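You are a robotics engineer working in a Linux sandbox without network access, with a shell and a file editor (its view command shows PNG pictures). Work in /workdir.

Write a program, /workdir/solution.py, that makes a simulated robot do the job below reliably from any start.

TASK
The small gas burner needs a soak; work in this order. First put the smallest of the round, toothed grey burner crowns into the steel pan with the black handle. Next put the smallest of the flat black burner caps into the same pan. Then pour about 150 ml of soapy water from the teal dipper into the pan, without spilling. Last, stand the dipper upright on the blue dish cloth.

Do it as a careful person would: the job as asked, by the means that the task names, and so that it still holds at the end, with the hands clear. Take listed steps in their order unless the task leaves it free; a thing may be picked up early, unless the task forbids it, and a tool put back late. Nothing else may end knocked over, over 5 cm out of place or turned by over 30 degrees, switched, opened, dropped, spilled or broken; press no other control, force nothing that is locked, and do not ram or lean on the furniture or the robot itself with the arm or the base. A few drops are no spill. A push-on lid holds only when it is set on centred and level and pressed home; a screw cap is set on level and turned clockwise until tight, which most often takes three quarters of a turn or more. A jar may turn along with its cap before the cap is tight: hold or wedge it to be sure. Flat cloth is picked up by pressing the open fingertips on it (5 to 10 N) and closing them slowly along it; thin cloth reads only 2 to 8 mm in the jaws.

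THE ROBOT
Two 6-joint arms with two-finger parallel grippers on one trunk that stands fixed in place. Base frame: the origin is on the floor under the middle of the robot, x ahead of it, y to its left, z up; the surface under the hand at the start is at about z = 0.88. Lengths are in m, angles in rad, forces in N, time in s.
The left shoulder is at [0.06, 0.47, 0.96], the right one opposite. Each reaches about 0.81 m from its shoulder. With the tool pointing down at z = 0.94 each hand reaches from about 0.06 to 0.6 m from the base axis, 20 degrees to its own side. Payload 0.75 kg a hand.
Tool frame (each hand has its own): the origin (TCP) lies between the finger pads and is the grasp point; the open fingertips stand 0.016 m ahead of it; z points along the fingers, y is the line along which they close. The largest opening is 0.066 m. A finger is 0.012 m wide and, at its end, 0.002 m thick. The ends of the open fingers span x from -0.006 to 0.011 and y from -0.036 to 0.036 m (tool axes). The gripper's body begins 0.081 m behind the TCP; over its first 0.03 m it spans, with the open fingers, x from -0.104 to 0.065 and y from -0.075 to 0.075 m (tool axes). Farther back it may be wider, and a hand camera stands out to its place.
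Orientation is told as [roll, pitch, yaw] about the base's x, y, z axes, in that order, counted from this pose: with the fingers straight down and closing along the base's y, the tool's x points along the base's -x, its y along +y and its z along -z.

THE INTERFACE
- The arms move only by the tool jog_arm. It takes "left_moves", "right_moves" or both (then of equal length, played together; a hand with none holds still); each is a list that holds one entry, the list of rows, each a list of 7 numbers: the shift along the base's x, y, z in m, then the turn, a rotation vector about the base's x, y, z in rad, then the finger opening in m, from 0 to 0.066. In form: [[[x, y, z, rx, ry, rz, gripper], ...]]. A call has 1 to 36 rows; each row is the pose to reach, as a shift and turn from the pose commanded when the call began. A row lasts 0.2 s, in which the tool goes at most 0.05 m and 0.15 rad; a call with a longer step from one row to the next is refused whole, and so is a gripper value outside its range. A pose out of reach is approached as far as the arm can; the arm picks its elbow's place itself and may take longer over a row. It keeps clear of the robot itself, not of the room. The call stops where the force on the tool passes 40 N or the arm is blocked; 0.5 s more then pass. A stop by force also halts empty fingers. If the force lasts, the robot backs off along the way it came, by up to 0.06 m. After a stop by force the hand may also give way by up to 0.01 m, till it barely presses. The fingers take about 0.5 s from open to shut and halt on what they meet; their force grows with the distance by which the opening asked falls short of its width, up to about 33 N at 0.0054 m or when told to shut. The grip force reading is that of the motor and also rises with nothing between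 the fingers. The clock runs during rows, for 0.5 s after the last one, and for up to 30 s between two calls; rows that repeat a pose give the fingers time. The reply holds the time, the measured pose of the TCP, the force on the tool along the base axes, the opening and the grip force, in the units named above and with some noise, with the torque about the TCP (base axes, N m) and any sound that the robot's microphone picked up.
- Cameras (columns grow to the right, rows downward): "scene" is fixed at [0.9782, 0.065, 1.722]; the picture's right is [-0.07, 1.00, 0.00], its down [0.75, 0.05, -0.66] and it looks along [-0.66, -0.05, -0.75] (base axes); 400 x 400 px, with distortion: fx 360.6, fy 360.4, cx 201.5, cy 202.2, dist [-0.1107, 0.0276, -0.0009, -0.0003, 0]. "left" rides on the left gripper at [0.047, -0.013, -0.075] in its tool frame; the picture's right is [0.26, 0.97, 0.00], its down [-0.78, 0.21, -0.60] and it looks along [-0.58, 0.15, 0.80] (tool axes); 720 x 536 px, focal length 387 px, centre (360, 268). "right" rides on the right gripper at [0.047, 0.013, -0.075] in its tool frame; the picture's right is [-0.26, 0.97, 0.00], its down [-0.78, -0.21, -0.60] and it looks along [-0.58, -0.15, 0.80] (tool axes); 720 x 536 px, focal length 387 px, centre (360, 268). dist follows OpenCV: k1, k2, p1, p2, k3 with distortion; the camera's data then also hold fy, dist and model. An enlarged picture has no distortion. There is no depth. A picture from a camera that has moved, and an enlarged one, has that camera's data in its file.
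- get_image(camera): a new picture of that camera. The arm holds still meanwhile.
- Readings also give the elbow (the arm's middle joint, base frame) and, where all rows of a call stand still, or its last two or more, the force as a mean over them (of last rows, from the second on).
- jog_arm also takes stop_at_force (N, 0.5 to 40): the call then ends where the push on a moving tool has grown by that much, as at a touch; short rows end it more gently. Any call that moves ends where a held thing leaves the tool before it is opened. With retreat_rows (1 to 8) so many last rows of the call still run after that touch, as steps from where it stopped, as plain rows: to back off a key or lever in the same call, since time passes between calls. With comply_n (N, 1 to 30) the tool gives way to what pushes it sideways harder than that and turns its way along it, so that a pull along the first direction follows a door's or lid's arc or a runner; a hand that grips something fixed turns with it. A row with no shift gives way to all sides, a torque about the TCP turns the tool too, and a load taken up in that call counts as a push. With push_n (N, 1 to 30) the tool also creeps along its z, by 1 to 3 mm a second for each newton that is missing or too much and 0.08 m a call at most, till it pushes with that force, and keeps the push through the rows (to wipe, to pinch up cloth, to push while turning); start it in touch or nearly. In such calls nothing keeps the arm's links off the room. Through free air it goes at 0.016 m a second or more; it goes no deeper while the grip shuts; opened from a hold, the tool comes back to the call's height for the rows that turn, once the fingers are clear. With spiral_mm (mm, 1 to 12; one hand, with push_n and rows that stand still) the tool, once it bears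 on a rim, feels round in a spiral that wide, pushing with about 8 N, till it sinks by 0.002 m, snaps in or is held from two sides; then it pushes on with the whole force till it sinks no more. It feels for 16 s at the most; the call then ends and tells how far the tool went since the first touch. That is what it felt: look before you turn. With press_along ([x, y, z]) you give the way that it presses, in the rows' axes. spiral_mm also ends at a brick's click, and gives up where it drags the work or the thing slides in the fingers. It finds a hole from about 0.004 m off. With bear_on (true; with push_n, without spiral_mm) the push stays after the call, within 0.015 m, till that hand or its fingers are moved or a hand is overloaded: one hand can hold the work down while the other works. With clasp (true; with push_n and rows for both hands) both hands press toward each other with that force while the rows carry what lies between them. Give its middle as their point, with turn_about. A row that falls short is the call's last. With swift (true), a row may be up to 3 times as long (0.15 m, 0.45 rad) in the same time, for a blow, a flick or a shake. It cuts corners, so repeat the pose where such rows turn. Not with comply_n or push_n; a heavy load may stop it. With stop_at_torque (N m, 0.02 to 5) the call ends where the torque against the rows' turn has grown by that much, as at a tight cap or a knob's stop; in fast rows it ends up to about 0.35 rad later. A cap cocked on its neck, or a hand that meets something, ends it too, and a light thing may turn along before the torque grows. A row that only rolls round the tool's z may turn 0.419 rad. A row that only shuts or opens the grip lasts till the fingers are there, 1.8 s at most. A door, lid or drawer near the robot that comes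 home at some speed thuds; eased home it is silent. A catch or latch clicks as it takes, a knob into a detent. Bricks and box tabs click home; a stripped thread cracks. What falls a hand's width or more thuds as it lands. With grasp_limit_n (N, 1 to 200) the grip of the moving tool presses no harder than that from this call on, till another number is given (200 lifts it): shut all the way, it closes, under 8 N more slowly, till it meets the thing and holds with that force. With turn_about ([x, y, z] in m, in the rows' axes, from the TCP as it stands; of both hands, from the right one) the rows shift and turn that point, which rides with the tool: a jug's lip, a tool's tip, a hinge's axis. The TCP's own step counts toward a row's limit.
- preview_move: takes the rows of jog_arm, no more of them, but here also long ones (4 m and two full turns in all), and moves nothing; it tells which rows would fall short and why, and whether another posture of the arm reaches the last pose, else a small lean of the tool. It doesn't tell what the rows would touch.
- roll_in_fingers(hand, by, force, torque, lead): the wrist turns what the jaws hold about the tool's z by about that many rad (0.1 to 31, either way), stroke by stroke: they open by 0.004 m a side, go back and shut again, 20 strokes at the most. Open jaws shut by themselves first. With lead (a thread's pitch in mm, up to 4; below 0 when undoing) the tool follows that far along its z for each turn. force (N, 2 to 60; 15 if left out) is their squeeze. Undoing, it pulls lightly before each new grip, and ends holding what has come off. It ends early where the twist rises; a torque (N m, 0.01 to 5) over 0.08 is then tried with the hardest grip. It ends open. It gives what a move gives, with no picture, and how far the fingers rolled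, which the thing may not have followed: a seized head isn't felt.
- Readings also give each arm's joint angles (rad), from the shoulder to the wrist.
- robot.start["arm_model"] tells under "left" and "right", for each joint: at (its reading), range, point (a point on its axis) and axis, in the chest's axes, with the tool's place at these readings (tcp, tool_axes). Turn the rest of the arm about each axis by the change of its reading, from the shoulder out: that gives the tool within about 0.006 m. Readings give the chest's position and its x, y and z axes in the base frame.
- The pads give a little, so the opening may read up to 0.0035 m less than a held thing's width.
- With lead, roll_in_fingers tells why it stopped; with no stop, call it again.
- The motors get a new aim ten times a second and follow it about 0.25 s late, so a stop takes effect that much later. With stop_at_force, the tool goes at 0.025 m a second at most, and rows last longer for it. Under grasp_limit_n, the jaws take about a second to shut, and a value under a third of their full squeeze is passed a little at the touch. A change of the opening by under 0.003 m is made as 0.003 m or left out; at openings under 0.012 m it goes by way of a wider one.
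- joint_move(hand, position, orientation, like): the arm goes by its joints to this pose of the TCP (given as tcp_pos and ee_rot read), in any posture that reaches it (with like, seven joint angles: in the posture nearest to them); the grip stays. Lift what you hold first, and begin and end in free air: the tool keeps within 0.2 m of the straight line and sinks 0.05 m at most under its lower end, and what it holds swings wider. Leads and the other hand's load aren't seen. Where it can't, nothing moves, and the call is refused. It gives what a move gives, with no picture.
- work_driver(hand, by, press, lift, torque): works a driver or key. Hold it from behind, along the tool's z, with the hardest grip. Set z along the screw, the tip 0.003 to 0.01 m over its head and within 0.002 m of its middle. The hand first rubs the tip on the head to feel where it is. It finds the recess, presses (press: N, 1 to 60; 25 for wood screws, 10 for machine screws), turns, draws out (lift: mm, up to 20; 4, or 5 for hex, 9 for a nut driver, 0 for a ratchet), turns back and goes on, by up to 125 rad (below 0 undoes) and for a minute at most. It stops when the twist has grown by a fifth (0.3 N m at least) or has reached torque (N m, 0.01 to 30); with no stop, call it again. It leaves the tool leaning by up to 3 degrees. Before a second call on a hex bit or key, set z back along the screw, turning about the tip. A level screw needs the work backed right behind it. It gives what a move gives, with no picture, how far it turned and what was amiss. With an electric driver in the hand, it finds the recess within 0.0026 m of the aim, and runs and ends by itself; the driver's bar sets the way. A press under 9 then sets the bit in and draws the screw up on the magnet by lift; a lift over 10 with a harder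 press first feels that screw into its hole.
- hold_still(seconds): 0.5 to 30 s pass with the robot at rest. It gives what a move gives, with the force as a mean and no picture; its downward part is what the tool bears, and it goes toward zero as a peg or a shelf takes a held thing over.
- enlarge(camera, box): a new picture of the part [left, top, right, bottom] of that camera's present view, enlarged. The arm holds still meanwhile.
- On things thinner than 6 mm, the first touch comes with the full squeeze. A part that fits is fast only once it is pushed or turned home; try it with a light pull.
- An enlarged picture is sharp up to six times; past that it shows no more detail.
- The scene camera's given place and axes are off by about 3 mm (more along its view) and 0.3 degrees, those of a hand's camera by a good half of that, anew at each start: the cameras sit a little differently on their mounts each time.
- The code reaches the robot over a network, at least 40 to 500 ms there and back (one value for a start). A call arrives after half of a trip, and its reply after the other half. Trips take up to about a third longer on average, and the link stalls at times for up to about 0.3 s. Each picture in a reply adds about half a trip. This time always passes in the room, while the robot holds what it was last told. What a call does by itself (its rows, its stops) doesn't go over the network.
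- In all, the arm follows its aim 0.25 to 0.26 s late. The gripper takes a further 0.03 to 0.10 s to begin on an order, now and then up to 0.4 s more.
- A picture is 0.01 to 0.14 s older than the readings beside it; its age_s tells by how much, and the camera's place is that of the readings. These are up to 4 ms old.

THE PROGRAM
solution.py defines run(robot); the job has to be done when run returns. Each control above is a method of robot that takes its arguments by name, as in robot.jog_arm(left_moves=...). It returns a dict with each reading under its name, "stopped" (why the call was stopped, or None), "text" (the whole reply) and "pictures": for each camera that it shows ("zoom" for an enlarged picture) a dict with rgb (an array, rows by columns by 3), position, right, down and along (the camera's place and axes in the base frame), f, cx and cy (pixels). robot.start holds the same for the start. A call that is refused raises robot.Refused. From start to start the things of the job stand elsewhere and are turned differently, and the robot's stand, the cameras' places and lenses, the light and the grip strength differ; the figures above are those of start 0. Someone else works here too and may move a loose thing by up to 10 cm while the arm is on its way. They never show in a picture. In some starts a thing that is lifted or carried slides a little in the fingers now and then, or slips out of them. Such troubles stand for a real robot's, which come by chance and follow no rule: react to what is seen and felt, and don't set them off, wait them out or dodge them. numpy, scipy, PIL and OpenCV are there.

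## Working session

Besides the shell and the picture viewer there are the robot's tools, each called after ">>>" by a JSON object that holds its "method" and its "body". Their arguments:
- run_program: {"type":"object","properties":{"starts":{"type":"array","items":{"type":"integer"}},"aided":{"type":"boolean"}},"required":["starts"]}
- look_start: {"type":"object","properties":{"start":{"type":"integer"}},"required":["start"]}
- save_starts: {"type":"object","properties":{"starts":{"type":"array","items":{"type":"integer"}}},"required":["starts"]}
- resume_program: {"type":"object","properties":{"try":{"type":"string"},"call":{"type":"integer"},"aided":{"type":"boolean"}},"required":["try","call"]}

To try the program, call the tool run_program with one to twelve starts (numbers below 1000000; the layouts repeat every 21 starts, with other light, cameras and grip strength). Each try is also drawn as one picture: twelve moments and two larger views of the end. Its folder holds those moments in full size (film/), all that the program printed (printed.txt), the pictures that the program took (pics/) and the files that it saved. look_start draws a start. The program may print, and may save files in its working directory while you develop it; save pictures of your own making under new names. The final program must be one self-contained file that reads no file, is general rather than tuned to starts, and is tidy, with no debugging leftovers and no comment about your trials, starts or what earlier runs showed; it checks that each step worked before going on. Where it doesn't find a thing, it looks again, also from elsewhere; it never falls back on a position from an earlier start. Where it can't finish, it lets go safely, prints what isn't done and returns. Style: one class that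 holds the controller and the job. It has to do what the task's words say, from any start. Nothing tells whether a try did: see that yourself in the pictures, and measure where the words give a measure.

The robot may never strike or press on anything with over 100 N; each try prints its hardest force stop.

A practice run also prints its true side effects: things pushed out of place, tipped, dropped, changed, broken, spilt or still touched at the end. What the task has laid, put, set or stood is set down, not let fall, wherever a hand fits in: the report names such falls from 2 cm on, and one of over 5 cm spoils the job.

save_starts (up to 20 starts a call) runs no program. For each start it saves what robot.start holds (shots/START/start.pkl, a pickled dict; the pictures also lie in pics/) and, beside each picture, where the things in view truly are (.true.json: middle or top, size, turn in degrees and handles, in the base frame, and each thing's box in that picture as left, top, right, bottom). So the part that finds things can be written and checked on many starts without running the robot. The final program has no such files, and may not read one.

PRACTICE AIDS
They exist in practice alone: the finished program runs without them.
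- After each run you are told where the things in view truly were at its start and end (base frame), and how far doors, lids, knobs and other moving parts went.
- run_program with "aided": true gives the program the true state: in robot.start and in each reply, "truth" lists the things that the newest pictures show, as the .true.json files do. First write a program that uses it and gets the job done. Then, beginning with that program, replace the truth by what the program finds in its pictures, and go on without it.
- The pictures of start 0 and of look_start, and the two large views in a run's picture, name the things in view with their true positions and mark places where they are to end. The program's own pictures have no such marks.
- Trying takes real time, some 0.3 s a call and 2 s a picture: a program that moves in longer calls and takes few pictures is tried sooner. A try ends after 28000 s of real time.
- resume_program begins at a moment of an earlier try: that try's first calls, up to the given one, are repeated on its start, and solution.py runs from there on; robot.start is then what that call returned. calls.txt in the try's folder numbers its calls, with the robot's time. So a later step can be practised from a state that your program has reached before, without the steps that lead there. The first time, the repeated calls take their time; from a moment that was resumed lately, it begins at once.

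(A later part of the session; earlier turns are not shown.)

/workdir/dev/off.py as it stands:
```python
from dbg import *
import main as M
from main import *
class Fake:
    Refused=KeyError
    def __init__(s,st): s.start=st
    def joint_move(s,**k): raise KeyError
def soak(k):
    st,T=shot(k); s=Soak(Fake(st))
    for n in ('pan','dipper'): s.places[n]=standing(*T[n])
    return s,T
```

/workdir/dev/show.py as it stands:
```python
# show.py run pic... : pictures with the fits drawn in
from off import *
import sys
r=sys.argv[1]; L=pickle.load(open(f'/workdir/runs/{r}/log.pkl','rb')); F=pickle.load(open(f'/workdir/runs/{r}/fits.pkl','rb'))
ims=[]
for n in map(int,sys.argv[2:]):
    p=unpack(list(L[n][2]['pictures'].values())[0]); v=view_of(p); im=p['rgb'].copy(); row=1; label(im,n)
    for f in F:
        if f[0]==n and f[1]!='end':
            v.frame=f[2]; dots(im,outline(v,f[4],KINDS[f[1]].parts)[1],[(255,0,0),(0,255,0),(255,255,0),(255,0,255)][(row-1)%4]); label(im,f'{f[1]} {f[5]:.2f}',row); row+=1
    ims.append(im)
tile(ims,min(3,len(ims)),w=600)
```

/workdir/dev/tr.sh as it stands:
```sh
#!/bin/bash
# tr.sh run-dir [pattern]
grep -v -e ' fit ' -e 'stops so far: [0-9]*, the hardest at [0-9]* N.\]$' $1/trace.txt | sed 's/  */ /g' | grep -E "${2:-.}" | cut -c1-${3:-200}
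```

```bash
cd /workdir/dev; ./tr.sh ../runs/027_start62 '.' 175 | sed -n '/66-77/,/101-101/p' | grep -v -e 'look_for' -e sight -e travel | head -22; echo ...;  ./tr.sh ../runs/027_start62 '.' 175 | sed -n '/131-143/,/144-147/p'; cat t33.py | head -20; python t33.py 027_start62 143 150;  python show.py 027_start58 80 81 | head; cp /tmp/m.png /tmp/a.png; python show.py 027_start62 140 141; python -c "
import cv2,numpy as np
a,b=cv2.imread('/tmp/a.png'),cv2.imread('/tmp/m.png')
cv2.imwrite('/tmp/m.png',cv2.resize(np.hstack([a,b]),None,fx=.8,fy=.8,interpolation=cv2.INTER_AREA))"
```

```text
 [66-77 t181 c0.5] take_deeper() -> None cap tilt 56 r 134.6 z 60.0 in tool [-3. 2.6 -1.4] gap 0.051
 [78-77 t181 c1.0] plan_setting(cap) -> <[ 0.4335 -0.0771 0.9146] y18 l25.8> 
 [78-77 t181 c0.1] low_way(<[ 0.4149 -0.0832 0.9446] y18 l25.8>) -> . low 26 of 51
 [78-78 t186] follow at [ 0.3861 -0.2216 0.9346] miss [ 0.6 -1.8 -0.5] q3 2.05 gap 0.051
 [79-79 t186] check_place(pan, 0.006) !! the pan is not where it was
 [78-79 t186] set_in_pan(cap) !! the pan is not where it was
[51-79 t186] put_in_pan(cap) !! the pan is not where it was
 [80-79 t186 c0.1] low_way(<[ 0.399 -0.2187 0.9092] y120 l21.8>) -> . low 50 of 51
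 [80-82 t207] follow at [ 0.3949 -0.2179 0.9039] miss [-4.1 0.9 -5.3] q3 1.71 gap 0.051
 [83-83 t209] follow at [ 0.3997 -0.2173 0.8941] miss [0.7 1.4 7.9] q3 1.72 gap 0.051
 [83-83 t209 c0.0] move(right, <[ 0.399 -0.2187 0.8862] y120 l21.8>, 0.3) -> None miss [0.7 1.4 7.9] [ 0.6 0.2 -0.4] F [0.7, -1.2, 15.7] m 0.79
 [84-84 t211 c0.0] grip(right, 0.066) -> None gap 0.0654 F [3.3, 1.9, 14.4] z 0.8946
 [80-84 t211 c0.1] put_back() -> None 
 [85-85 t215 c0.0] move(right, <[ 0.4198 -0.2505 0.9869] y120 l22.6>, 0.5) -> None miss [-0.6 -2.5 -8.4] [-1.1 0.5 0.5] F [1.6, 1.3, -7.9] m 0.72
[80-86 t222 c0.2] draw_back() -> None 
 [87-87 t223 c0.0] grip(right, 0.066) -> None gap 0.0659 F [8.8, -2.7, 5.6] z 1.1298
 [88-88 t223 c0.2] find(pan) -> None 
 [89-89 t223 c0.2] find(cap) -> None 
 [90-89 t223 c0.0] plan_pinch(cap) -> <[ 0.0028 -0.0028 0.0126] y135 l21.5> 
 [91-91 t232 c0.0] move(right, <[ 0.4062 -0.2256 1.0026] y135 l21.5>, 0.5, 0.003) -> None miss [-1.5 -0.8 -0.8] [-0.1 0.5 0.3] F [-5.8, -1.8, 0.6] m 0.54
 [93-93 t236 c0.0] move(right, <[ 0.4059 -0.2248 0.9522] y135 l21.5>, 0.5, 0.003) -> None miss [0.8 0.2 1.1] [ 0.2 -0.3 -0.2] F [2.4, -0.6, 6.0] m 0.70
 [95-95 t240 c0.0] move(right, <[ 0.4057 -0.2256 0.9121] y135 l21.5>, 0.5, 0.003) -> None miss [-0.3 1.3 0.2] [0.2 0.2 0.3] F [1.3, 0.9, 6.5] m 0.75
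...
 [131-143 t359 c0.6] take_deeper() -> None cap tilt 57 r 132.4 z 59.0 in tool [-4.7 1.8 0.7] gap 0.0509
 [144-143 t359 c1.0] plan_setting(cap) -> <[ 0.4126 -0.0572 0.9147] y64 l21.5> 
 [144-143 t359 c0.1] low_way(<[ 0.4064 -0.0697 0.9447] y64 l21.5>) -> . low 25 of 51
 [144-145 t374] follow at [ 0.3856 -0.2129 0.9374] miss [-0.4 0.8 1.1] q3 2.02 gap 0.049
 [146-146 t374 c0.3] look_for(pan, [ 0.4038 -0.0782 0.88 ], 0.12) -> True err [-4.5 -3.2 -0. ] yaw -3.1
 [146-146 t374 c0.3] check_place(pan, 0.006) -> None 
 >> 147 stopped in row 15 (right hand): the held thing left the tool; the commanded pose is now the measured one ['stopped in row 15 (right hand): the held thing left the tool
 [144-147 t379] set_in_pan(cap) !! the cap slipped out of the hand
from off import *
import sys
np.set_printoptions(precision=1,suppress=True,linewidth=200)
r=sys.argv[1]; L=pickle.load(open(f'/workdir/runs/{r}/log.pkl','rb'))
def readpose(o,a): return pose(o[a+'_tcp_pos'],Rotation.from_euler('xyz',o[a+'_ee_rot']).as_matrix()@TOOL_DOWN)
pan=None; last=None
for n,(name,k,o) in enumerate(L[:int(sys.argv[3])+1]):
    T={x['name']:x for x in o.get('truth',[])}
    if 'milk pan' in T: p=T['milk pan']; pan=np.array(p['handles'][0])-.16*heading(np.radians(p['yaw'])); pan[2]=.88
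    if 'right_tcp_pos' not in o: continue
    F=readpose(o,'right')
    if n>=int(sys.argv[2]):
        print(n,name,o['time_s'],'tcp-pan',(origin(F)-pan)*1e3,'F',o['right_force'],'gap',o['right_finger_gap'],'pan',pan[:2]*1e3,p['yaw'],[(m[13:],((np.array(x['centre'])-pan)*1e3).round().tolist(),x['tilt'],(apply(inv(F),np.array([x['centre']]))[0]*1e3).round(1).tolist()) for m,x in T.items() if 'small' in m],o['stopped'])
        if len(sys.argv)>4 and n==int(sys.argv[4]):
            for i,row in enumerate(k['right_moves'][0]): d=(origin(last)+row[:3]-pan)*1e3; print('   row',i+1,d,round(norm(d[:2])))
    last=F
143 jog_arm 358.9 tcp-pan [  -3.7 -146.6   73.8] F [11.8, 6.0, -5.6] gap 0.0509 pan [410. -70.] 0.0 [('crown', [0.0, 1.0, 15.0], 0, [-59.6, 29.3, 144.4]), ('cap', [-19.0, -131.0, 59.0], 57, [3.1, 17.8, 19.2])] None
144 jog_arm 366.9 tcp-pan [  -0.2 -148.    73.9] F [-7.9, -2.7, 0.5] gap 0.049 pan [410. -70.] 0.0 [('crown', [0.0, 1.0, 15.0], 0, [66.2, 31.4, 142.5]), ('cap', [-6.0, -146.0, 53.0], 32, [-3.4, -14.8, 15.6])] None
145 jog_arm 373.9 tcp-pan [  -4.3 -145.1   75.1] F [8.5, 3.5, -4.2] gap 0.049 pan [410. -70.] 0.0 [('crown', [0.0, 1.0, 15.0], 0, [0.4, -62.6, 145.1]), ('cap', [-32.0, -140.0, 54.0], 35, [-30.8, 6.2, 15.8])] None
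147 jog_arm 379.1 tcp-pan [ -3.9 -18.5 119.3] F [7.5, 5.4, 4.4] gap 0.0 pan [410. -70.] 0.0 [('crown', [0.0, 1.0, 15.0], 0, [-26.6, 18.8, 101.0]), ('cap', [-199.0, -117.0, -593.0], 118, [-474.5, 77.4, 569.2])] stopped in row 15 (right hand): the held thing left the tool; the commanded pose is now the measured one
148 jog_arm 384.8 tcp-pan [ -13.5 -209.8  242.1] F [12.7, 6.7, 5.1] gap 0.0 pan [410. -70.] 0.0 [('crown', [0.0, 1.0, 15.0], 0, [115.0, 39.3, 285.4]), ('cap', [-246.0, -39.0, -832.0], 180, [-81.7, -353.0, 1051.5])] None
149 jog_arm 390.6 tcp-pan [-141.2 -386.5  254.3] F [9.7, 0.3, 7.0] gap 0.0 pan [410. -70.] 0.0 [('crown', [0.0, 1.0, 15.0], 0, [-138.3, 355.3, 286.3]), ('cap', [-246.0, -39.0, -832.0], 180, [117.8, 212.9, 1119.2])] None
150 jog_arm 392.9 tcp-pan [-142.  -386.4  254.2] F [10.4, 0.8, 6.2] gap 0.0659 pan [410. -70.] 0.0 [('crown', [0.0, 1.0, 15.0], 0, [-139.1, 355.2, 286.2]), ('cap', [-246.0, -39.0, -832.0], 180, [117.0, 212.8, 1119.1])] None
```

View /tmp/m.png

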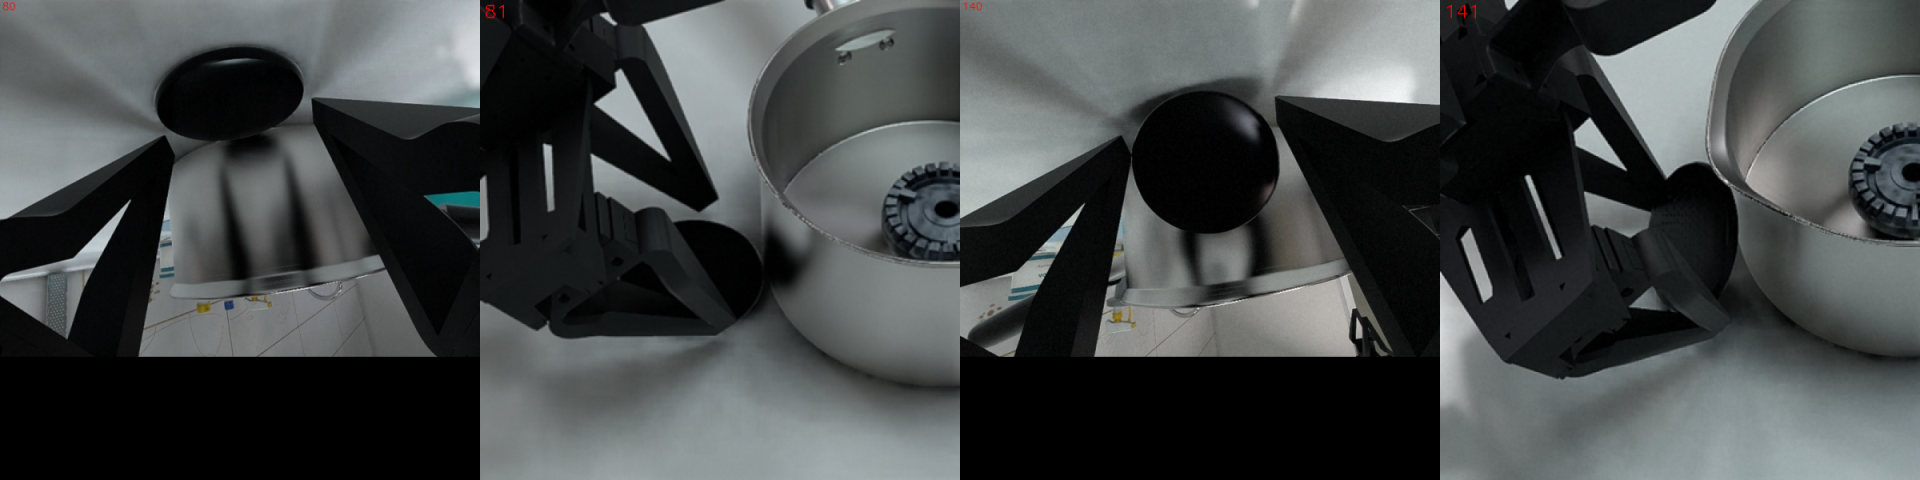

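```bash
cd /workdir/dev; python t33.py 017_start40 0 400 | awk '{print}' | grep -n -A3 'left the tool' | cut -c1-330 | head; ./tr.sh ../runs/017_start40 'pick\(|set_in_pan|lies_in|put_in' 220; ls ../runs/025_start40; cat ../runs/025_start40/printed.txt | head -5; wc -l ../runs/025_start40/calls.txt ../runs/017_start40/calls.txt
```

```text
46:74 jog_arm 148.8 tcp-pan [ 23.6 -77.7 168.1] F [-3.7, -1.9, -0.9] gap 0.0 pan [440. -10.] 0.0 [('crown', [-12.0, 32.0, 15.0], 0, [-102.7, 59.9, 150.3]), ('cap', [47.0, -89.0, 2.0], 180, [17.2, -0.3, 167.2])] stopped in row 23 (right hand): the held thing left the tool; the commanded pose is now the measured one
47-75 jog_arm 150.8 tcp-pan [ 24.2 -77.7 161.6] F [11.1, 11.1, 7.8] gap 0.0655 pan [440. -10.] 0.0 [('crown', [-12.0, 32.0, 15.0], 0, [-104.1, 58.8, 143.4]), ('cap', [47.0, -89.0, 2.0], 180, [15.6, -1.8, 160.9])] None
48-76 jog_arm 154.4 tcp-pan [-49.4 -67.5 184.6] F [19.6, 22.0, 12.7] gap 0.0655 pan [440. -10.] 0.0 [('crown', [-12.0, 32.0, 15.0], 0, [-84.6, 22.7, 180.0]), ('cap', [47.0, -89.0, 2.0], 180, [-28.9, -100.5, 179.4])] None
49-79 jog_arm 160.7 tcp-pan [ -8.5 -83.8 192.7] F [9.0, 8.3, 0.7] gap 0.0655 pan [440. -10.] 0.0 [('crown', [-12.0, 32.0, 15.0], 0, [-68.6, -19.3, 199.8]), ('cap', [47.0, -89.0, 2.0], 180, [65.8, -12.2, 187.1])] None
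 [23-37 t70 c1.0] pick(crown) -> None 
 [38-50 t94 c0.9] set_in_pan(crown) -> None 
 [51-55 t106 c0.6] lies_in_pan(crown) -> True err [ -5.6 -16.1 -2.7] yaw -2.3 true rel [-12. 32. 5.] tilt 0 pan [ 0.44 -0.01 0.88]
[23-55 t106 c2.5] put_in_pan(crown) -> None 
 [56-71 t136 c0.7] pick(cap) -> None 
 [72-74 t149] set_in_pan(cap) !! the cap slipped out of the hand
[56-74 t149] put_in_pan(cap) !! the cap slipped out of the hand
 [75-85 t172 c1.6] lies_in_pan(cap) -> False true rel [ 47. -89. 0.] tilt 180 pan [ 0.44 -0.01 0.88]
 [86-106 t214 c1.3] pick(cap) -> None 
 [107-110 t223] set_in_pan(cap) !! the pan is not where it was
[75-110 t223] put_in_pan(cap) !! the pan is not where it was
 [111-114 t228] set_in_pan(cap) !! the pan is not where it was
[111-114 t228] put_in_pan(cap) !! the pan is not where it was
 [115-118 t231] set_in_pan(cap) !! the pan is not where it was
[115-118 t231] put_in_pan(cap) !! the pan is not where it was
 [119-122 t235] set_in_pan(cap) !! the pan is not where it was
[119-122 t235] put_in_pan(cap) !! the pan is not where it was
 [123-126 t239] set_in_pan(cap) !! the pan is not where it was
[123-126 t239] put_in_pan(cap) !! the pan is not where it was
calls.txt
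film
film.png
printed.txt
solution.py
 133 ../runs/025_start40/calls.txt
 133 ../runs/017_start40/calls.txt
 266 total
```

```bash
cd /workdir/runs; tail -12 025_start40/solution.py; wc -l 025_start40/solution.py; tail -8 025_start40/calls.txt | cut -c1-150; tail -8 017_start40/calls.txt | cut -c1-150; cd ../dev; python t33.py 017_start40 125 140 | cut -c1-260
```

```text
def run(robot):
    robot.hold_still(seconds=0.5)
2 025_start40/solution.py
126 239.5 s get_image
127 247.4 s jog_arm
128 250.8 s jog_arm
129 252.6 s jog_arm
130 256.2 s jog_arm
131 261.0 s jog_arm
132 265.8 s jog_arm
133 266.9 s hold_still
126 239.5 s get_image
127 247.4 s jog_arm
128 250.8 s jog_arm
129 252.6 s jog_arm
130 256.2 s jog_arm
131 261.0 s jog_arm
132 265.8 s jog_arm
133 265.9 s enlarge
125 jog_arm 239.4 tcp-pan [ -3.  -35.  155.9] F [20.9, 25.4, 8.5] gap 0.0526 pan [440. -10.] 0.0 [('crown', [-12.0, 32.0, 15.0], 0, [-44.9, -62.4, 136.1]), ('cap', [7.0, -27.0, 146.0], 137, [7.2, -6.7, 12.8])] None
127 jog_arm 247.4 tcp-pan [ 47.  -98.7  83. ] F [24.9, 16.1, 2.7] gap 0.0526 pan [440. -10.] 0.0 [('crown', [-12.0, 32.0, 15.0], 0, [-98.9, 23.0, 121.9]), ('cap', [45.0, -93.0, 60.0], 179, [4.2, -0.3, 23.4])] None
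128 jog_arm 250.8 tcp-pan [ 50.3 -93.8  26.1] F [7.3, 3.3, 7.7] gap 0.0526 pan [440. -10.] 0.0 [('crown', [-12.0, 32.0, 15.0], 0, [-118.7, 28.5, 70.3]), ('cap', [47.0, -88.0, 2.0], 180, [4.6, 0.5, 24.6])] None
129 jog_arm 252.6 tcp-pan [ 49.9 -93.9  26.4] F [10.7, 5.9, 11.8] gap 0.0647 pan [440. -10.] 0.0 [('crown', [-12.0, 32.0, 15.0], 0, [-117.7, 27.9, 72.0]), ('cap', [47.0, -88.0, 2.0], 180, [5.0, -0.0, 24.8])] None
130 jog_arm 256.2 tcp-pan [  60.8 -130.8  119.3] F [2.2, 2.3, -6.6] gap 0.0655 pan [440. -10.] 0.0 [('crown', [-12.0, 32.0, 15.0], 0, [-113.6, 23.6, 170.9]), ('cap', [47.0, -88.0, 2.0], 180, [10.0, -2.4, 125.2])] None
131 jog_arm 261.0 tcp-pan [   3.7 -304.3  271.8] F [19.6, 5.6, 9.4] gap 0.0655 pan [440. -10.] 0.0 [('crown', [-12.0, 32.0, 15.0], 0, [-216.7, 138.6, 336.4]), ('cap', [47.0, -88.0, 2.0], 180, [-144.8, 27.0, 315.8])] None
132 jog_arm 265.8 tcp-pan [-182.8 -455.   258.1] F [9.2, 1.6, 6.4] gap 0.0655 pan [440. -10.] 0.0 [('crown', [-12.0, 32.0, 15.0], 0, [-185.3, 465.3, 273.0]), ('cap', [47.0, -88.0, 2.0], 180, [-242.0, 343.6, 276.5])] None
```

```bash
cd /workdir/dev; for r in 026_start55 026_start65 026_start67 026_start63; do echo $r; python t33.py $r 0 400 | grep -B1 'left the tool' | cut -c1-250 | grep -v '^--'; done; cp ../solution.py /tmp/sol_keep.py; cp ../runs/025_start40/solution.py ../solution.py
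```

```text
026_start55
69 jog_arm 141.2 tcp-pan [  29.1 -231.7   53.7] F [3.7, 0.4, -5.5] gap 0.0525 pan [440. -60.] 0.0 [('crown', [6.0, -1.0, 15.0], 0, [208.4, 108.7, -1.6]), ('cap', [24.0, -231.0, 39.0], 19, [4.0, 0.4, 15.1])] None
70 jog_arm 144.7 tcp-pan [  31.3 -231.3   54.3] F [2.9, 1.6, 0.8] gap 0.0 pan [440. -60.] 0.0 [('crown', [6.0, -1.0, 15.0], 0, [203.9, -116.9, -1.2]), ('cap', [10.0, -228.0, 2.0], 0, [8.5, -14.4, 54.0])] stopped in row 12 (right hand): the held thing
105 jog_arm 231.4 tcp-pan [  25.7 -167.3   51.6] F [-10.3, -7.1, -1.1] gap 0.052 pan [440. -60.] 0.0 [('crown', [6.0, -1.0, 15.0], 0, [28.7, -168.4, 14.3]), ('cap', [19.0, -167.0, 34.0], 14, [-5.3, -4.3, 17.5])] None
107 jog_arm 235.3 tcp-pan [ 18.8 -21.4 112.8] F [0.3, 1.3, 1.2] gap 0.0 pan [440. -60.] 0.0 [('crown', [6.0, -1.0, 15.0], 0, [-23.9, -30.9, 92.8]), ('cap', [68.0, -137.0, 2.0], 180, [-44.8, 116.4, 111.8])] stopped in row 11 (right hand): the held thi
026_start65
70 jog_arm 141.0 tcp-pan [  10.4 -152.4   59.7] F [-0.6, -1.0, -9.2] gap 0.0525 pan [440. -60.] 0.0 [('crown', [3.0, 0.0, 15.0], 0, [39.4, -149.4, 37.6]), ('cap', [6.0, -151.0, 47.0], 24, [-1.6, -2.5, 13.2])] None
72 jog_arm 144.1 tcp-pan [ 17.7 -60.1 116.7] F [10.4, 9.2, 5.8] gap 0.0 pan [440. -60.] 0.0 [('crown', [3.0, 0.0, 15.0], 0, [1.2, -62.1, 101.5]), ('cap', [8.0, -96.0, 2.0], 0, [-37.4, 26.3, 111.6])] stopped in row 8 (right hand): the held thing left 
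026_start67
69 jog_arm 159.4 tcp-pan [ -25.8 -259.9   54.7] F [4.2, 0.2, -5.2] gap 0.0526 pan [426.6 -34.2] -170.0 [('crown', [7.0, 1.0, 15.0], 0, [215.2, 156.6, -1.0]), ('cap', [-29.0, -263.0, 40.0], 20, [-1.1, -0.0, 15.2])] None
70 jog_arm 162.0 tcp-pan [ -27.5 -260.4   48.6] F [1.2, 0.6, 2.5] gap 0.0 pan [426.6 -34.2] -170.0 [('crown', [7.0, 1.0, 15.0], 0, [265.5, -14.7, -7.9]), ('cap', [-25.0, -262.0, 2.0], 0, [6.9, 12.4, 44.5])] stopped in row 10 (right hand): the held th
100 jog_arm 237.9 tcp-pan [ -23.5 -259.9   16.6] F [1.4, 1.0, 6.8] gap 0.0525 pan [426.6 -34.2] -170.0 [('crown', [7.0, 1.0, 15.0], 0, [-150.7, 212.5, -35.7]), ('cap', [-26.0, -260.0, 2.0], 0, [-1.9, 1.1, 14.6])] None
101 jog_arm 240.2 tcp-pan [ -22.8 -259.8   40.5] F [-2.2, -1.0, 0.0] gap 0.0 pan [426.6 -34.2] -170.0 [('crown', [7.0, 1.0, 15.0], 0, [-154.5, 213.7, -12.8]), ('cap', [-25.0, -259.0, 2.0], 0, [-8.4, 1.7, 37.6])] stopped in row 6 (right hand): the hel
132 jog_arm 324.1 tcp-pan [   6.5 -164.4   45. ] F [-4.8, -4.3, 1.8] gap 0.052 pan [426.6 -34.2] -170.0 [('crown', [7.0, 1.0, 15.0], 0, [131.3, -101.3, 28.5]), ('cap', [4.0, -166.0, 28.0], 15, [-1.4, 0.2, 17.1])] None
134 jog_arm 328.3 tcp-pan [  8.9 -24.9 116.9] F [-4.1, -3.7, -2.1] gap 0.0 pan [426.6 -34.2] -170.0 [('crown', [7.0, 1.0, 15.0], 0, [-2.7, -12.0, 104.5]), ('cap', [33.0, -107.0, 2.0], 180, [-86.2, 62.0, 96.2])] stopped in row 11 (right hand): the hel
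164 jog_arm 405.9 tcp-pan [  35.3 -108.1   41.3] F [-1.7, -1.1, -8.4] gap 0.0526 pan [426.6 -34.2] -170.0 [('crown', [7.0, 1.0, 15.0], 0, [102.4, 0.4, 54.1]), ('cap', [34.0, -106.0, 26.0], 180, [-1.5, -0.2, 15.4])] None
165 jog_arm 409.2 tcp-pan [  36.5 -106.9  106. ] F [1.5, 0.3, 0.8] gap 0.0 pan [426.6 -34.2] -170.0 [('crown', [7.0, 1.0, 15.0], 0, [85.0, -1.1, 116.6]), ('cap', [27.0, -108.0, 2.0], 180, [-25.2, -8.3, 101.0])] stopped in row 6 (right hand): the held
026_start63
70 jog_arm 151.2 tcp-pan [ -52.5 -160.9   56.3] F [-13.3, -12.5, -1.8] gap 0.0526 pan [417.   0.] -171.0 [('crown', [5.0, 6.0, 15.0], 0, [81.9, -158.5, 32.3]), ('cap', [-58.0, -154.0, 40.0], 25, [-0.7, -6.3, 17.4])] None
72 jog_arm 155.4 tcp-pan [11.5 -7.  89.7] F [1.5, 1.8, 0.4] gap 0.0 pan [417.   0.] -171.0 [('crown', [3.0, 9.0, 17.0], 24, [-19.4, -17.7, 70.2]), ('cap', [-9.0, 33.0, 18.0], 24, [-21.6, -44.4, 68.7])] stopped in row 13 (right hand): the held thing l
```

>>> {"method": "resume_program", "body": {"try": "017_start40", "call": 132, "aided": true}}

```text
start 40: the program ran to its end; ended at 267 s after 1 calls; force stops 0; side effects: cap small was dropped, not set down; small burner cap was let fall 13 cm into its place; picture: runs/028_start40/film.png
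truly, at the start (base frame, m): small burner crown middle [0.375, -0.166, 0.89], turned -5.0 degrees; milk pan middle [0.515, -0.014, 0.929], turned 0.0 degrees; small burner cap middle [0.491, -0.159, 0.882], turned 55.0 degrees; water dipper middle [0.341, 0.243, 0.925], turned -105.0 degrees; dish cloth middle [0.628, 0.163, 0.881], its own corners [[0.521, 0.259, 0.881], [0.529, 0.063, 0.881], [0.728, 0.07, 0.881], [0.72, 0.267, 0.881]], 100% lying open
truly, at the end (base frame, m): small burner crown middle [0.428, 0.022, 0.895], turned -45.0 degrees; milk pan middle [0.515, -0.013, 0.929], turned 0.0 degrees; small burner cap middle [0.487, -0.098, 0.882], turned -132.0 degrees; water dipper middle [0.341, 0.243, 0.925], turned -105.0 degrees; dish cloth middle [0.628, 0.163, 0.881], its own corners [[0.521, 0.259, 0.881], [0.529, 0.063, 0.881], [0.728, 0.07, 0.881], [0.72, 0.267, 0.881]], 100% lying open; top drawer middle [0.467, 0.425, 0.756], slid to 0.0 (shut 0.0, open 0.475); wok burner ring middle [0.615, -0.478, 0.883], turned -90.0 degrees
truly, parts that move: top drawer slides from 0 (shut) to 475 (open) mm: 0 at the start, 0 to 0 on the way, 0 at the end
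```

```bash
cd /workdir; ls dev; wc -l dev/main.py dev/main_v5.py dev/harness.py; cat dev/main_v5.py | head -420
```

```text
base.py
caphold.py
chk_scene.py
creep.py
dbg.py
ed.py
ends.py
exp1.py
exp2.py
exp3.py
exp4.py
exp5.py
exp_parts.py
fix1.py
fix10.py
fix11.py
fix12.py
fix13.py
fix14.py
fix2.py
fix3.py
fix4.py
fix5.py
fix6.py
fix7.py
fix8.py
fix9.py
geo.py
gshow.py
harness.py
jumps.py
kin.py
main.py
main_v1.py
main_v2.py
main_v3.py
main_v4.py
main_v5.py
mont.py
off.py
p_head.py
panset.py
shape.py
show.py
slide.py
t1.py
t10.py
t11.py
t12.py
t13.py
t14.py
t15.py
t16.py
t17.py
t18.py
t19.py
t2.py
t20.py
t21.py
t22.py
t23.py
t24.py
t25.py
t26.py
t27.py
t28.py
t29.py
t3.py
t30.py
t31.py
t32.py
t33.py
t34.py
t4.py
t40.py
t41.py
t42.py
t43.py
t44.py
t45.py
t5.py
t6.py
t7.py
t8.py
t9.py
tr.sh
  1235 dev/main.py
  1189 dev/main_v5.py
   116 dev/harness.py
  2540 total
"""Puts the small burner's crown and cap into the pan, pours 150 ml of soapy water on them
and stands the dipper on the dish cloth."""
from contextlib import suppress
from types import SimpleNamespace as Record

import cv2
import numpy as np
from numpy.linalg import inv, norm
from scipy.ndimage import maximum_filter1d
from scipy.optimize import least_squares
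from scipy.spatial.transform import Rotation

TABLE = 0.88
TRAVEL_HEIGHT = 1.06
SKIM_HEIGHT = 0.025
OPEN = 0.066
PINCH_PITCH = 0.25
LETTING_GO = 0.006
LEANING = 0.027
WANTED_ML = 150.0
UP = np.array([0.0, 0.0, 1.0])
TOOL_DOWN = np.diag([-1.0, 1.0, -1.0])
STOP_ROOM = 0.09
STRAIGHTEST_ELBOW = 0.36
BENT_ELBOW = 1.15
EASY_REACH = 0.582
# The joints sag by so many radians for each metre of the hand's lever; friction grows with what they bear.
SOFTNESS = np.array([0, 0.055, 0.01, 0.028, 0.018, 0])
LOADED_SOFTNESS = np.array([0, 0.08, 0.022, 0.144, 0.087, 0])
JOINT_PLAY = np.array([0.0025, 0.007, 0.0053, 0.0017, 0.003, 0.0028])
PLAY_PER_SAG = np.array([0, 0.38, 0.27, 0.2, 0, 0])
TRIES = 6


# ------------------------------------------------------------------ geometry

def turn(vector):
    return Rotation.from_rotvec(vector).as_matrix()


def turn_vector(matrix):
    return Rotation.from_matrix(matrix).as_rotvec()


def heading(angle):
    angle = np.asarray(angle, float)
    return np.stack([np.cos(angle), np.sin(angle), 0 * angle], -1)


def bearing(start, end):
    return np.arctan2(end[1] - start[1], end[0] - start[0])


def wrap(angle):
    return (angle + np.pi) % (2 * np.pi) - np.pi


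def pose(position=(0, 0, 0), rotation=np.eye(3)):
    frame = np.zeros(np.broadcast_shapes(np.shape(position)[:-1], rotation.shape[:-2]) + (4, 4))
    frame[..., :3, :3], frame[..., :3, 3], frame[..., 3, 3] = rotation, position, 1
    return frame


def standing(position, yaw=0.0, height=TABLE):
    return pose([position[0], position[1], height], turn(UP * yaw))


def origin(frame):
    return frame[..., :3, 3]


def yaw_of(frame):
    return np.arctan2(frame[1, 0], frame[0, 0])


def lean_of(frame):
    return np.arccos(np.clip(abs(frame[2, 2]), 0, 1))


def apart(one, other):
    return norm(origin(one)[:2] - origin(other)[:2])


def apply(frame, points):
    return points @ np.swapaxes(frame[..., :3, :3], -1, -2) + origin(frame)[..., None, :]


def between(start, end, count=24):
    share = np.linspace(0, 1, count)[:, None]
    spin = turn_vector(end[:3, :3] @ start[:3, :3].T)
    return pose(origin(start) + share * (origin(end) - origin(start)), turn(share * spin) @ start[:3, :3])


def rings(*radius_and_height, count=72):
    circle = heading(np.arange(count) * 2 * np.pi / count)
    return np.vstack([circle * radius + UP * height for radius, height in radius_and_height])


def finger(gap, side):
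    """Corners of one finger's cross-sections from its tip to its root, in the tool's frame."""
    return np.array([[0.002 + edge * (0.007 + 0.31 * back), side * (gap / 2 + out), 0.016 - back]
                     for back in np.linspace(0, 0.072, 10) for edge in (-1, 1)
                     for out in (0.1 * back, 0.002 + 0.375 * back)])


def block(*spans):
    return np.stack(np.meshgrid(*spans), -1).reshape(-1, 3)


def hand_parts(gap):
    return [finger(gap, -1), finger(gap, 1), block((-0.03, 0.065), (-0.075, 0.075), (-0.16, -0.078)),
            block((-0.104, -0.03), (-0.025, 0.025), (-0.125, -0.078))]


def fingers(gap):
    return np.vstack([finger(gap, -1), finger(gap, 1)])


PALM = block(np.linspace(-0.104, 0.065, 12), np.linspace(-0.075, 0.075, 7), -0.078)


# ------------------------------------------------------------------ kinematics

def chain(arm, angles):
    """The tool's frames at rows of joint angles, and their Jacobians."""
    frame, axes, points = pose(np.zeros((len(angles), 3))), [], []
    for axis, point, angle in zip(arm.axes, arm.points, (angles - arm.home).T):
        axes.append(frame[:, :3, :3] @ axis)
        points.append(frame[:, :3, :3] @ point + origin(frame))
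        rotation = turn(angle[:, None] * axis)
        frame = frame @ pose(point - rotation @ point, rotation)
    frame, axes = frame @ arm.tool, np.stack(axes, 1)
    sweeps = np.cross(axes, origin(frame)[:, None] - np.stack(points, 1))
    return frame, np.concatenate([sweeps, 0.2 * axes], 2).transpose(0, 2, 1)


def true_tool(arm, angles):
    return pose(arm.shift) @ chain(arm, np.atleast_2d(angles) + arm.offsets)[0]


def solve(arm, frames):
    """Joint readings that truly bring the tool to the frames; not numbers where it cannot get."""
    frames = pose(-arm.shift) @ np.reshape(frames, (-1, 4, 4))
    angles = np.tile([0, 0, 1.3, 0, 1.5, 0.0], (len(frames), 1))
    way = origin(frames) - arm.points[1]
    angles[:, 0] = np.arctan2(way[:, 1], way[:, 0])
    for _ in range(30):
        reached, jacobian = chain(arm, angles)
        spin = turn_vector(frames[:, :3, :3] @ reached[:, :3, :3].transpose(0, 2, 1))
        miss = np.c_[origin(frames) - origin(reached), 0.2 * spin]
        if np.abs(miss).max() < 1e-5:
            break
        across = jacobian.transpose(0, 2, 1)
        step = np.linalg.solve(across @ jacobian + 1e-5 * np.eye(6), across @ miss[..., None])[..., 0]
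        angles += step / np.maximum(1, np.abs(step).max(1, keepdims=True) / 0.4)
    angles -= arm.offsets
    angles[:, 5] = wrap(angles[:, 5])
    angles[norm(miss, axis=1) > 1e-3] = np.nan
    return angles


def continuous(roll, angles):
    """Paths of joint angles with the wrist's roll going on from `roll` without a jump."""
    angles = angles.copy()
    steps = wrap(np.diff(angles[..., 5], axis=-1, prepend=roll))
    angles[..., 5] = roll + np.cumsum(steps, -1)
    return angles


def give(arm, angles):
    """How far the joints sag at rows of angles, and how far friction holds them back."""
    sag = -chain(arm, angles)[1][:, 2] * (LOADED_SOFTNESS if arm.holding is DIPPER else SOFTNESS)
    return sag, JOINT_PLAY + PLAY_PER_SAG * np.abs(sag)


def margin(arm, angles):
    """How far the joints stay from their stops."""
    return np.nan_to_num(np.minimum(angles - arm.limits[0], arm.limits[1] - angles).min(-1), nan=-1.0)


# ------------------------------------------------------------------ pictures

def view_of(picture):
    axes = Rotation.from_matrix(np.c_[picture['right'], picture['down'], picture['along']]).as_matrix()
    return Record(rgb=picture['rgb'], frame=pose(picture['position'], axes), dist=picture.get('dist', (0, 0)),
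                  focal=np.array([picture['f'], picture.get('fy', picture['f'])]),
                  centre=np.array([picture['cx'], picture['cy']]),
                  free=np.pad(np.ones(np.subtract(picture['rgb'].shape[:2], 4), np.float32), 2))


def project(view, points):
    local = (points - origin(view.frame)) @ view.frame[:3, :3]
    ray = local[..., :2] / np.maximum(local[..., 2:], 1e-3)
    square = np.minimum((ray ** 2).sum(-1, keepdims=True), 1.5)
    return ray * (1 + view.dist[0] * square + view.dist[1] * square ** 2) * view.focal + view.centre


def pixel_size(view, point):
    return norm(point - origin(view.frame)) / view.focal[0]


def sample(image, pixels):
    pixels = np.clip(pixels - 0.5, -1e4, 1e4).astype(np.float32)
    return cv2.remap(image, pixels[..., 0], pixels[..., 1], cv2.INTER_LINEAR, borderMode=cv2.BORDER_REPLICATE)


def cover(view, points, border):
    """Marks the part of a picture that a convex body hides."""
    hull = cv2.convexHull(np.int32(np.clip(project(view, points), -1e4, 1e4)))
    cv2.fillConvexPoly(view.free, hull, 0)
    cv2.polylines(view.free, [hull], True, 0, 2 * border)


def level_grid(middle, height, half, step):
    span = np.arange(-half, half + 1e-9, step)
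    return np.stack(np.broadcast_arrays(middle[0] + span[:, None], middle[1] + span, height), -1)


def darkness(view):
    grey = view.rgb.mean(2, dtype=np.float32)
    return -grey / max(np.percentile(grey, 80), 30)


def tealness(view):
    return view.rgb @ np.float32([-1, 2, -1]) / 120


def ring_score(image, free, radius, soft, signed):
    """How much of a circle of this radius (in cells) round each cell runs along an edge."""
    smooth = cv2.GaussianBlur(image, (0, 0), 1.0)
    slope = -np.gradient(smooth, axis=0) - 1j * np.gradient(smooth, axis=1)
    slope = free * slope / (np.abs(slope) + soft)
    span = np.arange(-int(radius) - 3, int(radius) + 4)
    offset = span[:, None] + 1j * span
    weight = np.exp(-0.5 * (np.abs(offset) - radius) ** 2)
    outward = offset / np.maximum(np.abs(offset), 1)
    terms = [(slope ** power, outward ** power * weight / weight.sum()) for power in ((1, 2) if signed else (2,))]
    return sum(cv2.filter2D(np.float32(part(field)), -1, np.float32(part(kernel)), borderType=cv2.BORDER_CONSTANT)
               for field, kernel in terms for part in (np.real, np.imag)) / len(terms)


def candidates(view, kind, middle, half):
    """Places within `half` of the middle where a thing of this kind may stand, the likeliest first."""
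    step = 0.002
    cells = level_grid(middle, TABLE + kind.height, half + kind.radius + 0.01, step)
    pixels = project(view, cells)
    image = cv2.GaussianBlur(kind.image(view), (0, 0), max(0.3, 0.4 * step / pixel_size(view, middle)))
    score = ring_score(sample(image, pixels), sample(view.free, pixels), kind.radius / step, kind.soft, kind.signed)
    score[np.abs(cells[..., :2] - middle[:2]).max(-1) > half] = 0
    best = (score >= cv2.dilate(score, np.ones((15, 15)))) & (score > 0.1)
    return cells[best][np.argsort(-score[best])]


def handle_direction(view, kind, place):
    """The direction in which a bar of the handle's colour leaves the vessel, and how clearly it does."""
    angles = np.arange(0, 2 * np.pi, 0.02)
    axis = np.linspace(*kind.handle, 30)[7:-4]
    bar = heading(angles)[:, None] * axis[:, :1] + UP * axis[:, 2:] + [*place[:2], TABLE]
    aside = heading(angles + np.pi / 2)[:, None]
    coloured = np.float32(kind.image(view) > kind.handle_tone)
    coloured = cv2.GaussianBlur(coloured, (0, 0), 0.003 / pixel_size(view, place))
    left, middle, right = (sample(coloured, project(view, bar + aside * shift)) for shift in (-0.022, 0, 0.022))
    free = sample(view.free, project(view, bar))
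    score = (free * middle * (1 - 0.6 * np.maximum(left, right))).mean(1) + 0.3 * (free * middle).min(1)
    score = cv2.GaussianBlur(np.tile(score, 3)[None], (0, 0), 3)[0, len(angles):-len(angles)]
    return wrap(angles[np.argmax(score)]), score.max()


def is_toothed(view, frame):
    image = cv2.GaussianBlur(darkness(view), (0, 0), max(0.7, 0.0005 / pixel_size(view, origin(frame))))
    circle = rings((0.018, CROWN.height + 0.005), count=240)
    profile = np.tile(sample(image, project(view, apply(frame, circle))[None]), 3)
    return np.median(np.abs(profile - cv2.GaussianBlur(profile, (0, 0), 4))) > 0.014


def stands_free(view, frame):
    """Whether bright bare table shows round a dark part, as it does not round the big crown's inner ring."""
    around, part = (-sample(darkness(view), project(view, apply(frame, rings(ring)))[None])
                    for ring in ((0.042, 0), (0.015, 0.01)))
    return np.percentile(around, 70) > 1.5 * np.median(part)


def outline(view, frame, parts):
    """Points on the outline of a thing made of convex parts: (own points, pixels, outward normals)."""
    hulls, found = [], []
    for cloud, count in parts:
        corners = project(view, apply(frame, cloud)).astype(np.float32)
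        hull = cv2.convexHull(corners, returnPoints=False)[:, 0]
        hulls.append(corners[hull])
        hull = np.r_[hull, hull[0]]
        way = np.r_[0, np.cumsum(norm(np.diff(corners[hull], axis=0), axis=1))]
        stops = np.arange(count) * way[-1] / count
        points = np.stack([np.interp(stops, way, axis) for axis in cloud[hull].T], -1)
        pixels = project(view, apply(frame, points))
        along = np.roll(pixels, -1, 0) - np.roll(pixels, 1, 0)
        found.append(np.c_[points, pixels, along[:, ::-1] * [1, -1] / (norm(along, axis=1, keepdims=True) + 1e-9)])
    found = np.array([row for own, rows in zip(hulls, found) for row in rows
                      if all(hull is own or cv2.pointPolygonTest(hull, tuple(row[3:5]), True) < -2 for hull in hulls)])
    return found[:, :3], found[:, 3:5], found[:, 5:]


def edge_offsets(image, pixels, normals, reach, signed):
    """How far along each normal the image falls off most steeply, and by how much it falls there."""
    steps = np.arange(-int(reach) - 3, int(reach) + 3.1, 0.5)
    profile = sample(image, pixels[:, None] + normals[:, None] * steps[:, None])
    fall = profile[:, :-6] - profile[:, 6:]
    if not signed:
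        fall = cv2.GaussianBlur(np.abs(fall), (7, 1), 0)
    steps = steps[3:-3]
    best = np.argmax(fall * (1 - 0.4 * (steps / steps[-1]) ** 2), axis=1)
    height = fall[np.arange(len(fall)), best]
    weight = np.maximum(fall - 0.6 * height[:, None], 0) * (np.abs(steps - steps[best, None]) <= 2.5) + 1e-12
    return weight @ steps / weight.sum(1), height


def fit(view, kind, frame, spread, reach, pivot=(0, 0, 0)):
    """Moves a thing's outline onto the picture's edges, which lie within `reach` of it. `spread` tells how far
    it may shift and turn about its `pivot`. Returns its frame and the share of its visible outline that was found."""
    image = cv2.GaussianBlur(kind.image(view), (0, 0), 0.8)
    size, spread, change = pixel_size(view, origin(frame)), np.array(spread), np.zeros(6)

    def moved(x):
        about = frame @ pose(pivot)
        return pose(origin(about) + x[:3] * spread[:3], turn(x[3:] * spread[3:]) @ about[:3, :3]) @ inv(pose(pivot))

    def misses(x):
        return ((project(view, apply(moved(x), points)) - edges) * normals).sum(1)[seen] * size

    def cost(x):
        miss = misses(x) / max(reach / 5, 0.5 * size)
        return np.r_[np.sign(miss) * np.sqrt(np.log1p(miss ** 2)) * 0.7, x]

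    for reach in np.geomspace(reach, 0.0015, 5):
        points, pixels, normals = outline(view, moved(change), kind.parts)
        offsets, falls = edge_offsets(image, pixels, normals, max(reach / size, 1.5), kind.signed)
        edges = pixels + normals * offsets[:, None]
        seen = (falls > kind.contrast) & (sample(view.free, edges[None])[0] > 0.99)
        change = least_squares(cost, change, max_nfev=12).x
    visible = max(sample(view.free, pixels[None]).sum(), 0.6 * len(points))
    return moved(change), np.sum(np.abs(misses(change)) < max(0.0009, size)) / visible


# ------------------------------------------------------------------ the things

CROWN = Record(name='crown', gap=0.046, radius=0.023, height=0.015, top=0.02, handle=None, toothed=True,
               rim=0.012, tips=0.001,
               image=darkness, signed=True, soft=0.04, contrast=0.06, share=0.35, tilt_error=1.0,
               parts=[(rings((0.0236, 0.012), (0.0236, 0.014), (0.0213, 0.02)), 60)])
CAP = Record(name='cap', gap=0.053, radius=0.0265, height=0.003, top=0.005, handle=None, toothed=False,
             rim=0.001, tips=-0.003,
             image=darkness, signed=True, soft=0.04, contrast=0.1, share=0.55, tilt_error=0.02,
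             parts=[(rings((0.0265, 0.0008), (0.0265, 0.0035), (0.0251, 0.005)), 60)])
PAN = Record(name='pan', radius=0.068, height=0.071, top=0.072, inside=0.064, floor=0.004,
             handle=np.array([[0.08, 0, 0.06], [0.21, 0, 0.087]]), handle_tone=-0.42,
             image=darkness, signed=False, soft=0.01, contrast=0.1, share=0.48, tilt_error=0.05,
             parts=[(np.vstack([rings((0.0682, 0.071)), [[x, 40 * x * x - 0.076, 0.071] for x in (-.008, 0, .008)]]), 100)])
DIPPER = Record(name='dipper', gap=0.02, radius=0.075, height=0.082, top=0.088,
                handle=np.array([[0.08, 0, 0.078], [0.2, 0, 0.084]]), handle_tone=0.45,
                image=tealness, signed=True, soft=0.05, contrast=0.15, share=0.35, tilt_error=0.012,
                parts=[(rings((0.0752, 0.079), (0.0752, 0.082), (0.074, 0.083)), 100),
                       (rings((0.071, 0.078), (0.0563, 0.0025), (0.0538, 0)), 100),
                       (np.array([[x, side * width, z] for x, width, heights in
                                  ((0.08, 0.011, (0.0745, 0.0825)), (0.19, 0.0131, (0.0815, 0.0863)))
                                  for side in (-1, 1) for z in heights]), 60)])
KINDS = {kind.name: kind for kind in (CROWN, CAP, PAN, DIPPER)}
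CLOTH_SIDE = 0.2

# The hand takes the dipper's handle from its sides, leaning back so that the handle's end bears under the hand.
HANDLE_ROTATION = turn(UP * np.pi) @ turn([0, -0.5, 0]) @ TOOL_DOWN
HANDLE_GRIP = pose(np.array([0.11, 0, 0.082]) + 0.03 * HANDLE_ROTATION[:, 2], HANDLE_ROTATION)
GRIPPED = np.array([0.11, 0, 0.078])
BEARING = np.array([0.185, 0, 0.084])
DIPPER_BOWL = np.vstack([rings((0.056, 0), (0.062, 0.03), (0.076, 0.08), count=24), rings((0.03, 0), count=8)])
DIPPER_BODY = np.vstack([DIPPER_BOWL, block(np.linspace(0.09, 0.207, 8), 0, 0.076)])
# A slow stream runs down the dipper's wall and leaves it at the foot, so foot and spout both go over the pan.
DIPPER_FOOT = np.array([0, -0.056, 0])
DIPPER_LIP = np.array([0, -0.085, 0.083])
FOOT_BEHIND = 0.024
CARRY_HEIGHT = 1.0
DRY_TILT = 0.2
# The water stands over the lip before it runs: about so many millilitres stay in beyond what a level allows.
HELD_BACK = 106.0
# Water is this share of the volume that the cone under its visible edge has.
FILLED_SHARE = 0.885


def water_below(tilt, point):
    """Millilitres that the dipper holds under a level through its own `point` when it is tilted to its spout."""
    heights = np.arange(0.0025, 0.085, 0.001)
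    radii = 0.0545 + 0.19 * heights
    cut = np.clip((point[1] + (point[2] - heights) / np.tan(max(tilt, 0.03))) / radii, -1, 1)
    return FILLED_SHARE * 1000 * np.sum(radii ** 2 * (np.pi - np.arccos(cut) + cut * np.sqrt(1 - cut ** 2)))


def water_line(view, frame):
    """Height of the water over the dipper's foot at points round its wall; not numbers where it is hidden."""
    angles = np.radians(np.arange(-60, 241, 2.0))
    heights = np.arange(0.076, 0.025, -0.00025)
    wall = apply(frame, heading(angles)[:, None] * (0.0545 + 0.19 * heights)[:, None] + UP * heights[:, None])
    colours = sample(cv2.GaussianBlur(view.rgb.astype(np.float32), (0, 0), 0.8), project(view, wall))
    teal = colours[..., 0] < 0.55 * colours[..., 1]
    dry = np.clip(np.argmin(teal, axis=1), 0, len(heights) - 1)
    rows = np.arange(len(angles))
    toward = origin(view.frame) - origin(frame)
    facing = heading(angles) @ frame[:3, :3].T @ toward / norm(toward[:2]) < -0.35
    below = colours[rows, np.minimum(dry + 20, len(heights) - 1)].mean(1)
    good = facing & (dry > 4) & (below > 0.45 * np.median(below[facing]))
    return np.where(good, (wall[rows, dry, 2] - origin(frame)[2]) / frame[2, 2], np.nan)


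class Soak:
    """The controller of both arms and the job."""

    def __init__(self, robot):
        self.robot = robot
        self.left, self.right = self.describe('left'), self.describe('right')
        self.note(robot.start)
        self.scene = view_of(robot.start['pictures']['scene'])
        self.scene_shift = np.zeros(3)
        self.places, self.marks = {}, {}
```

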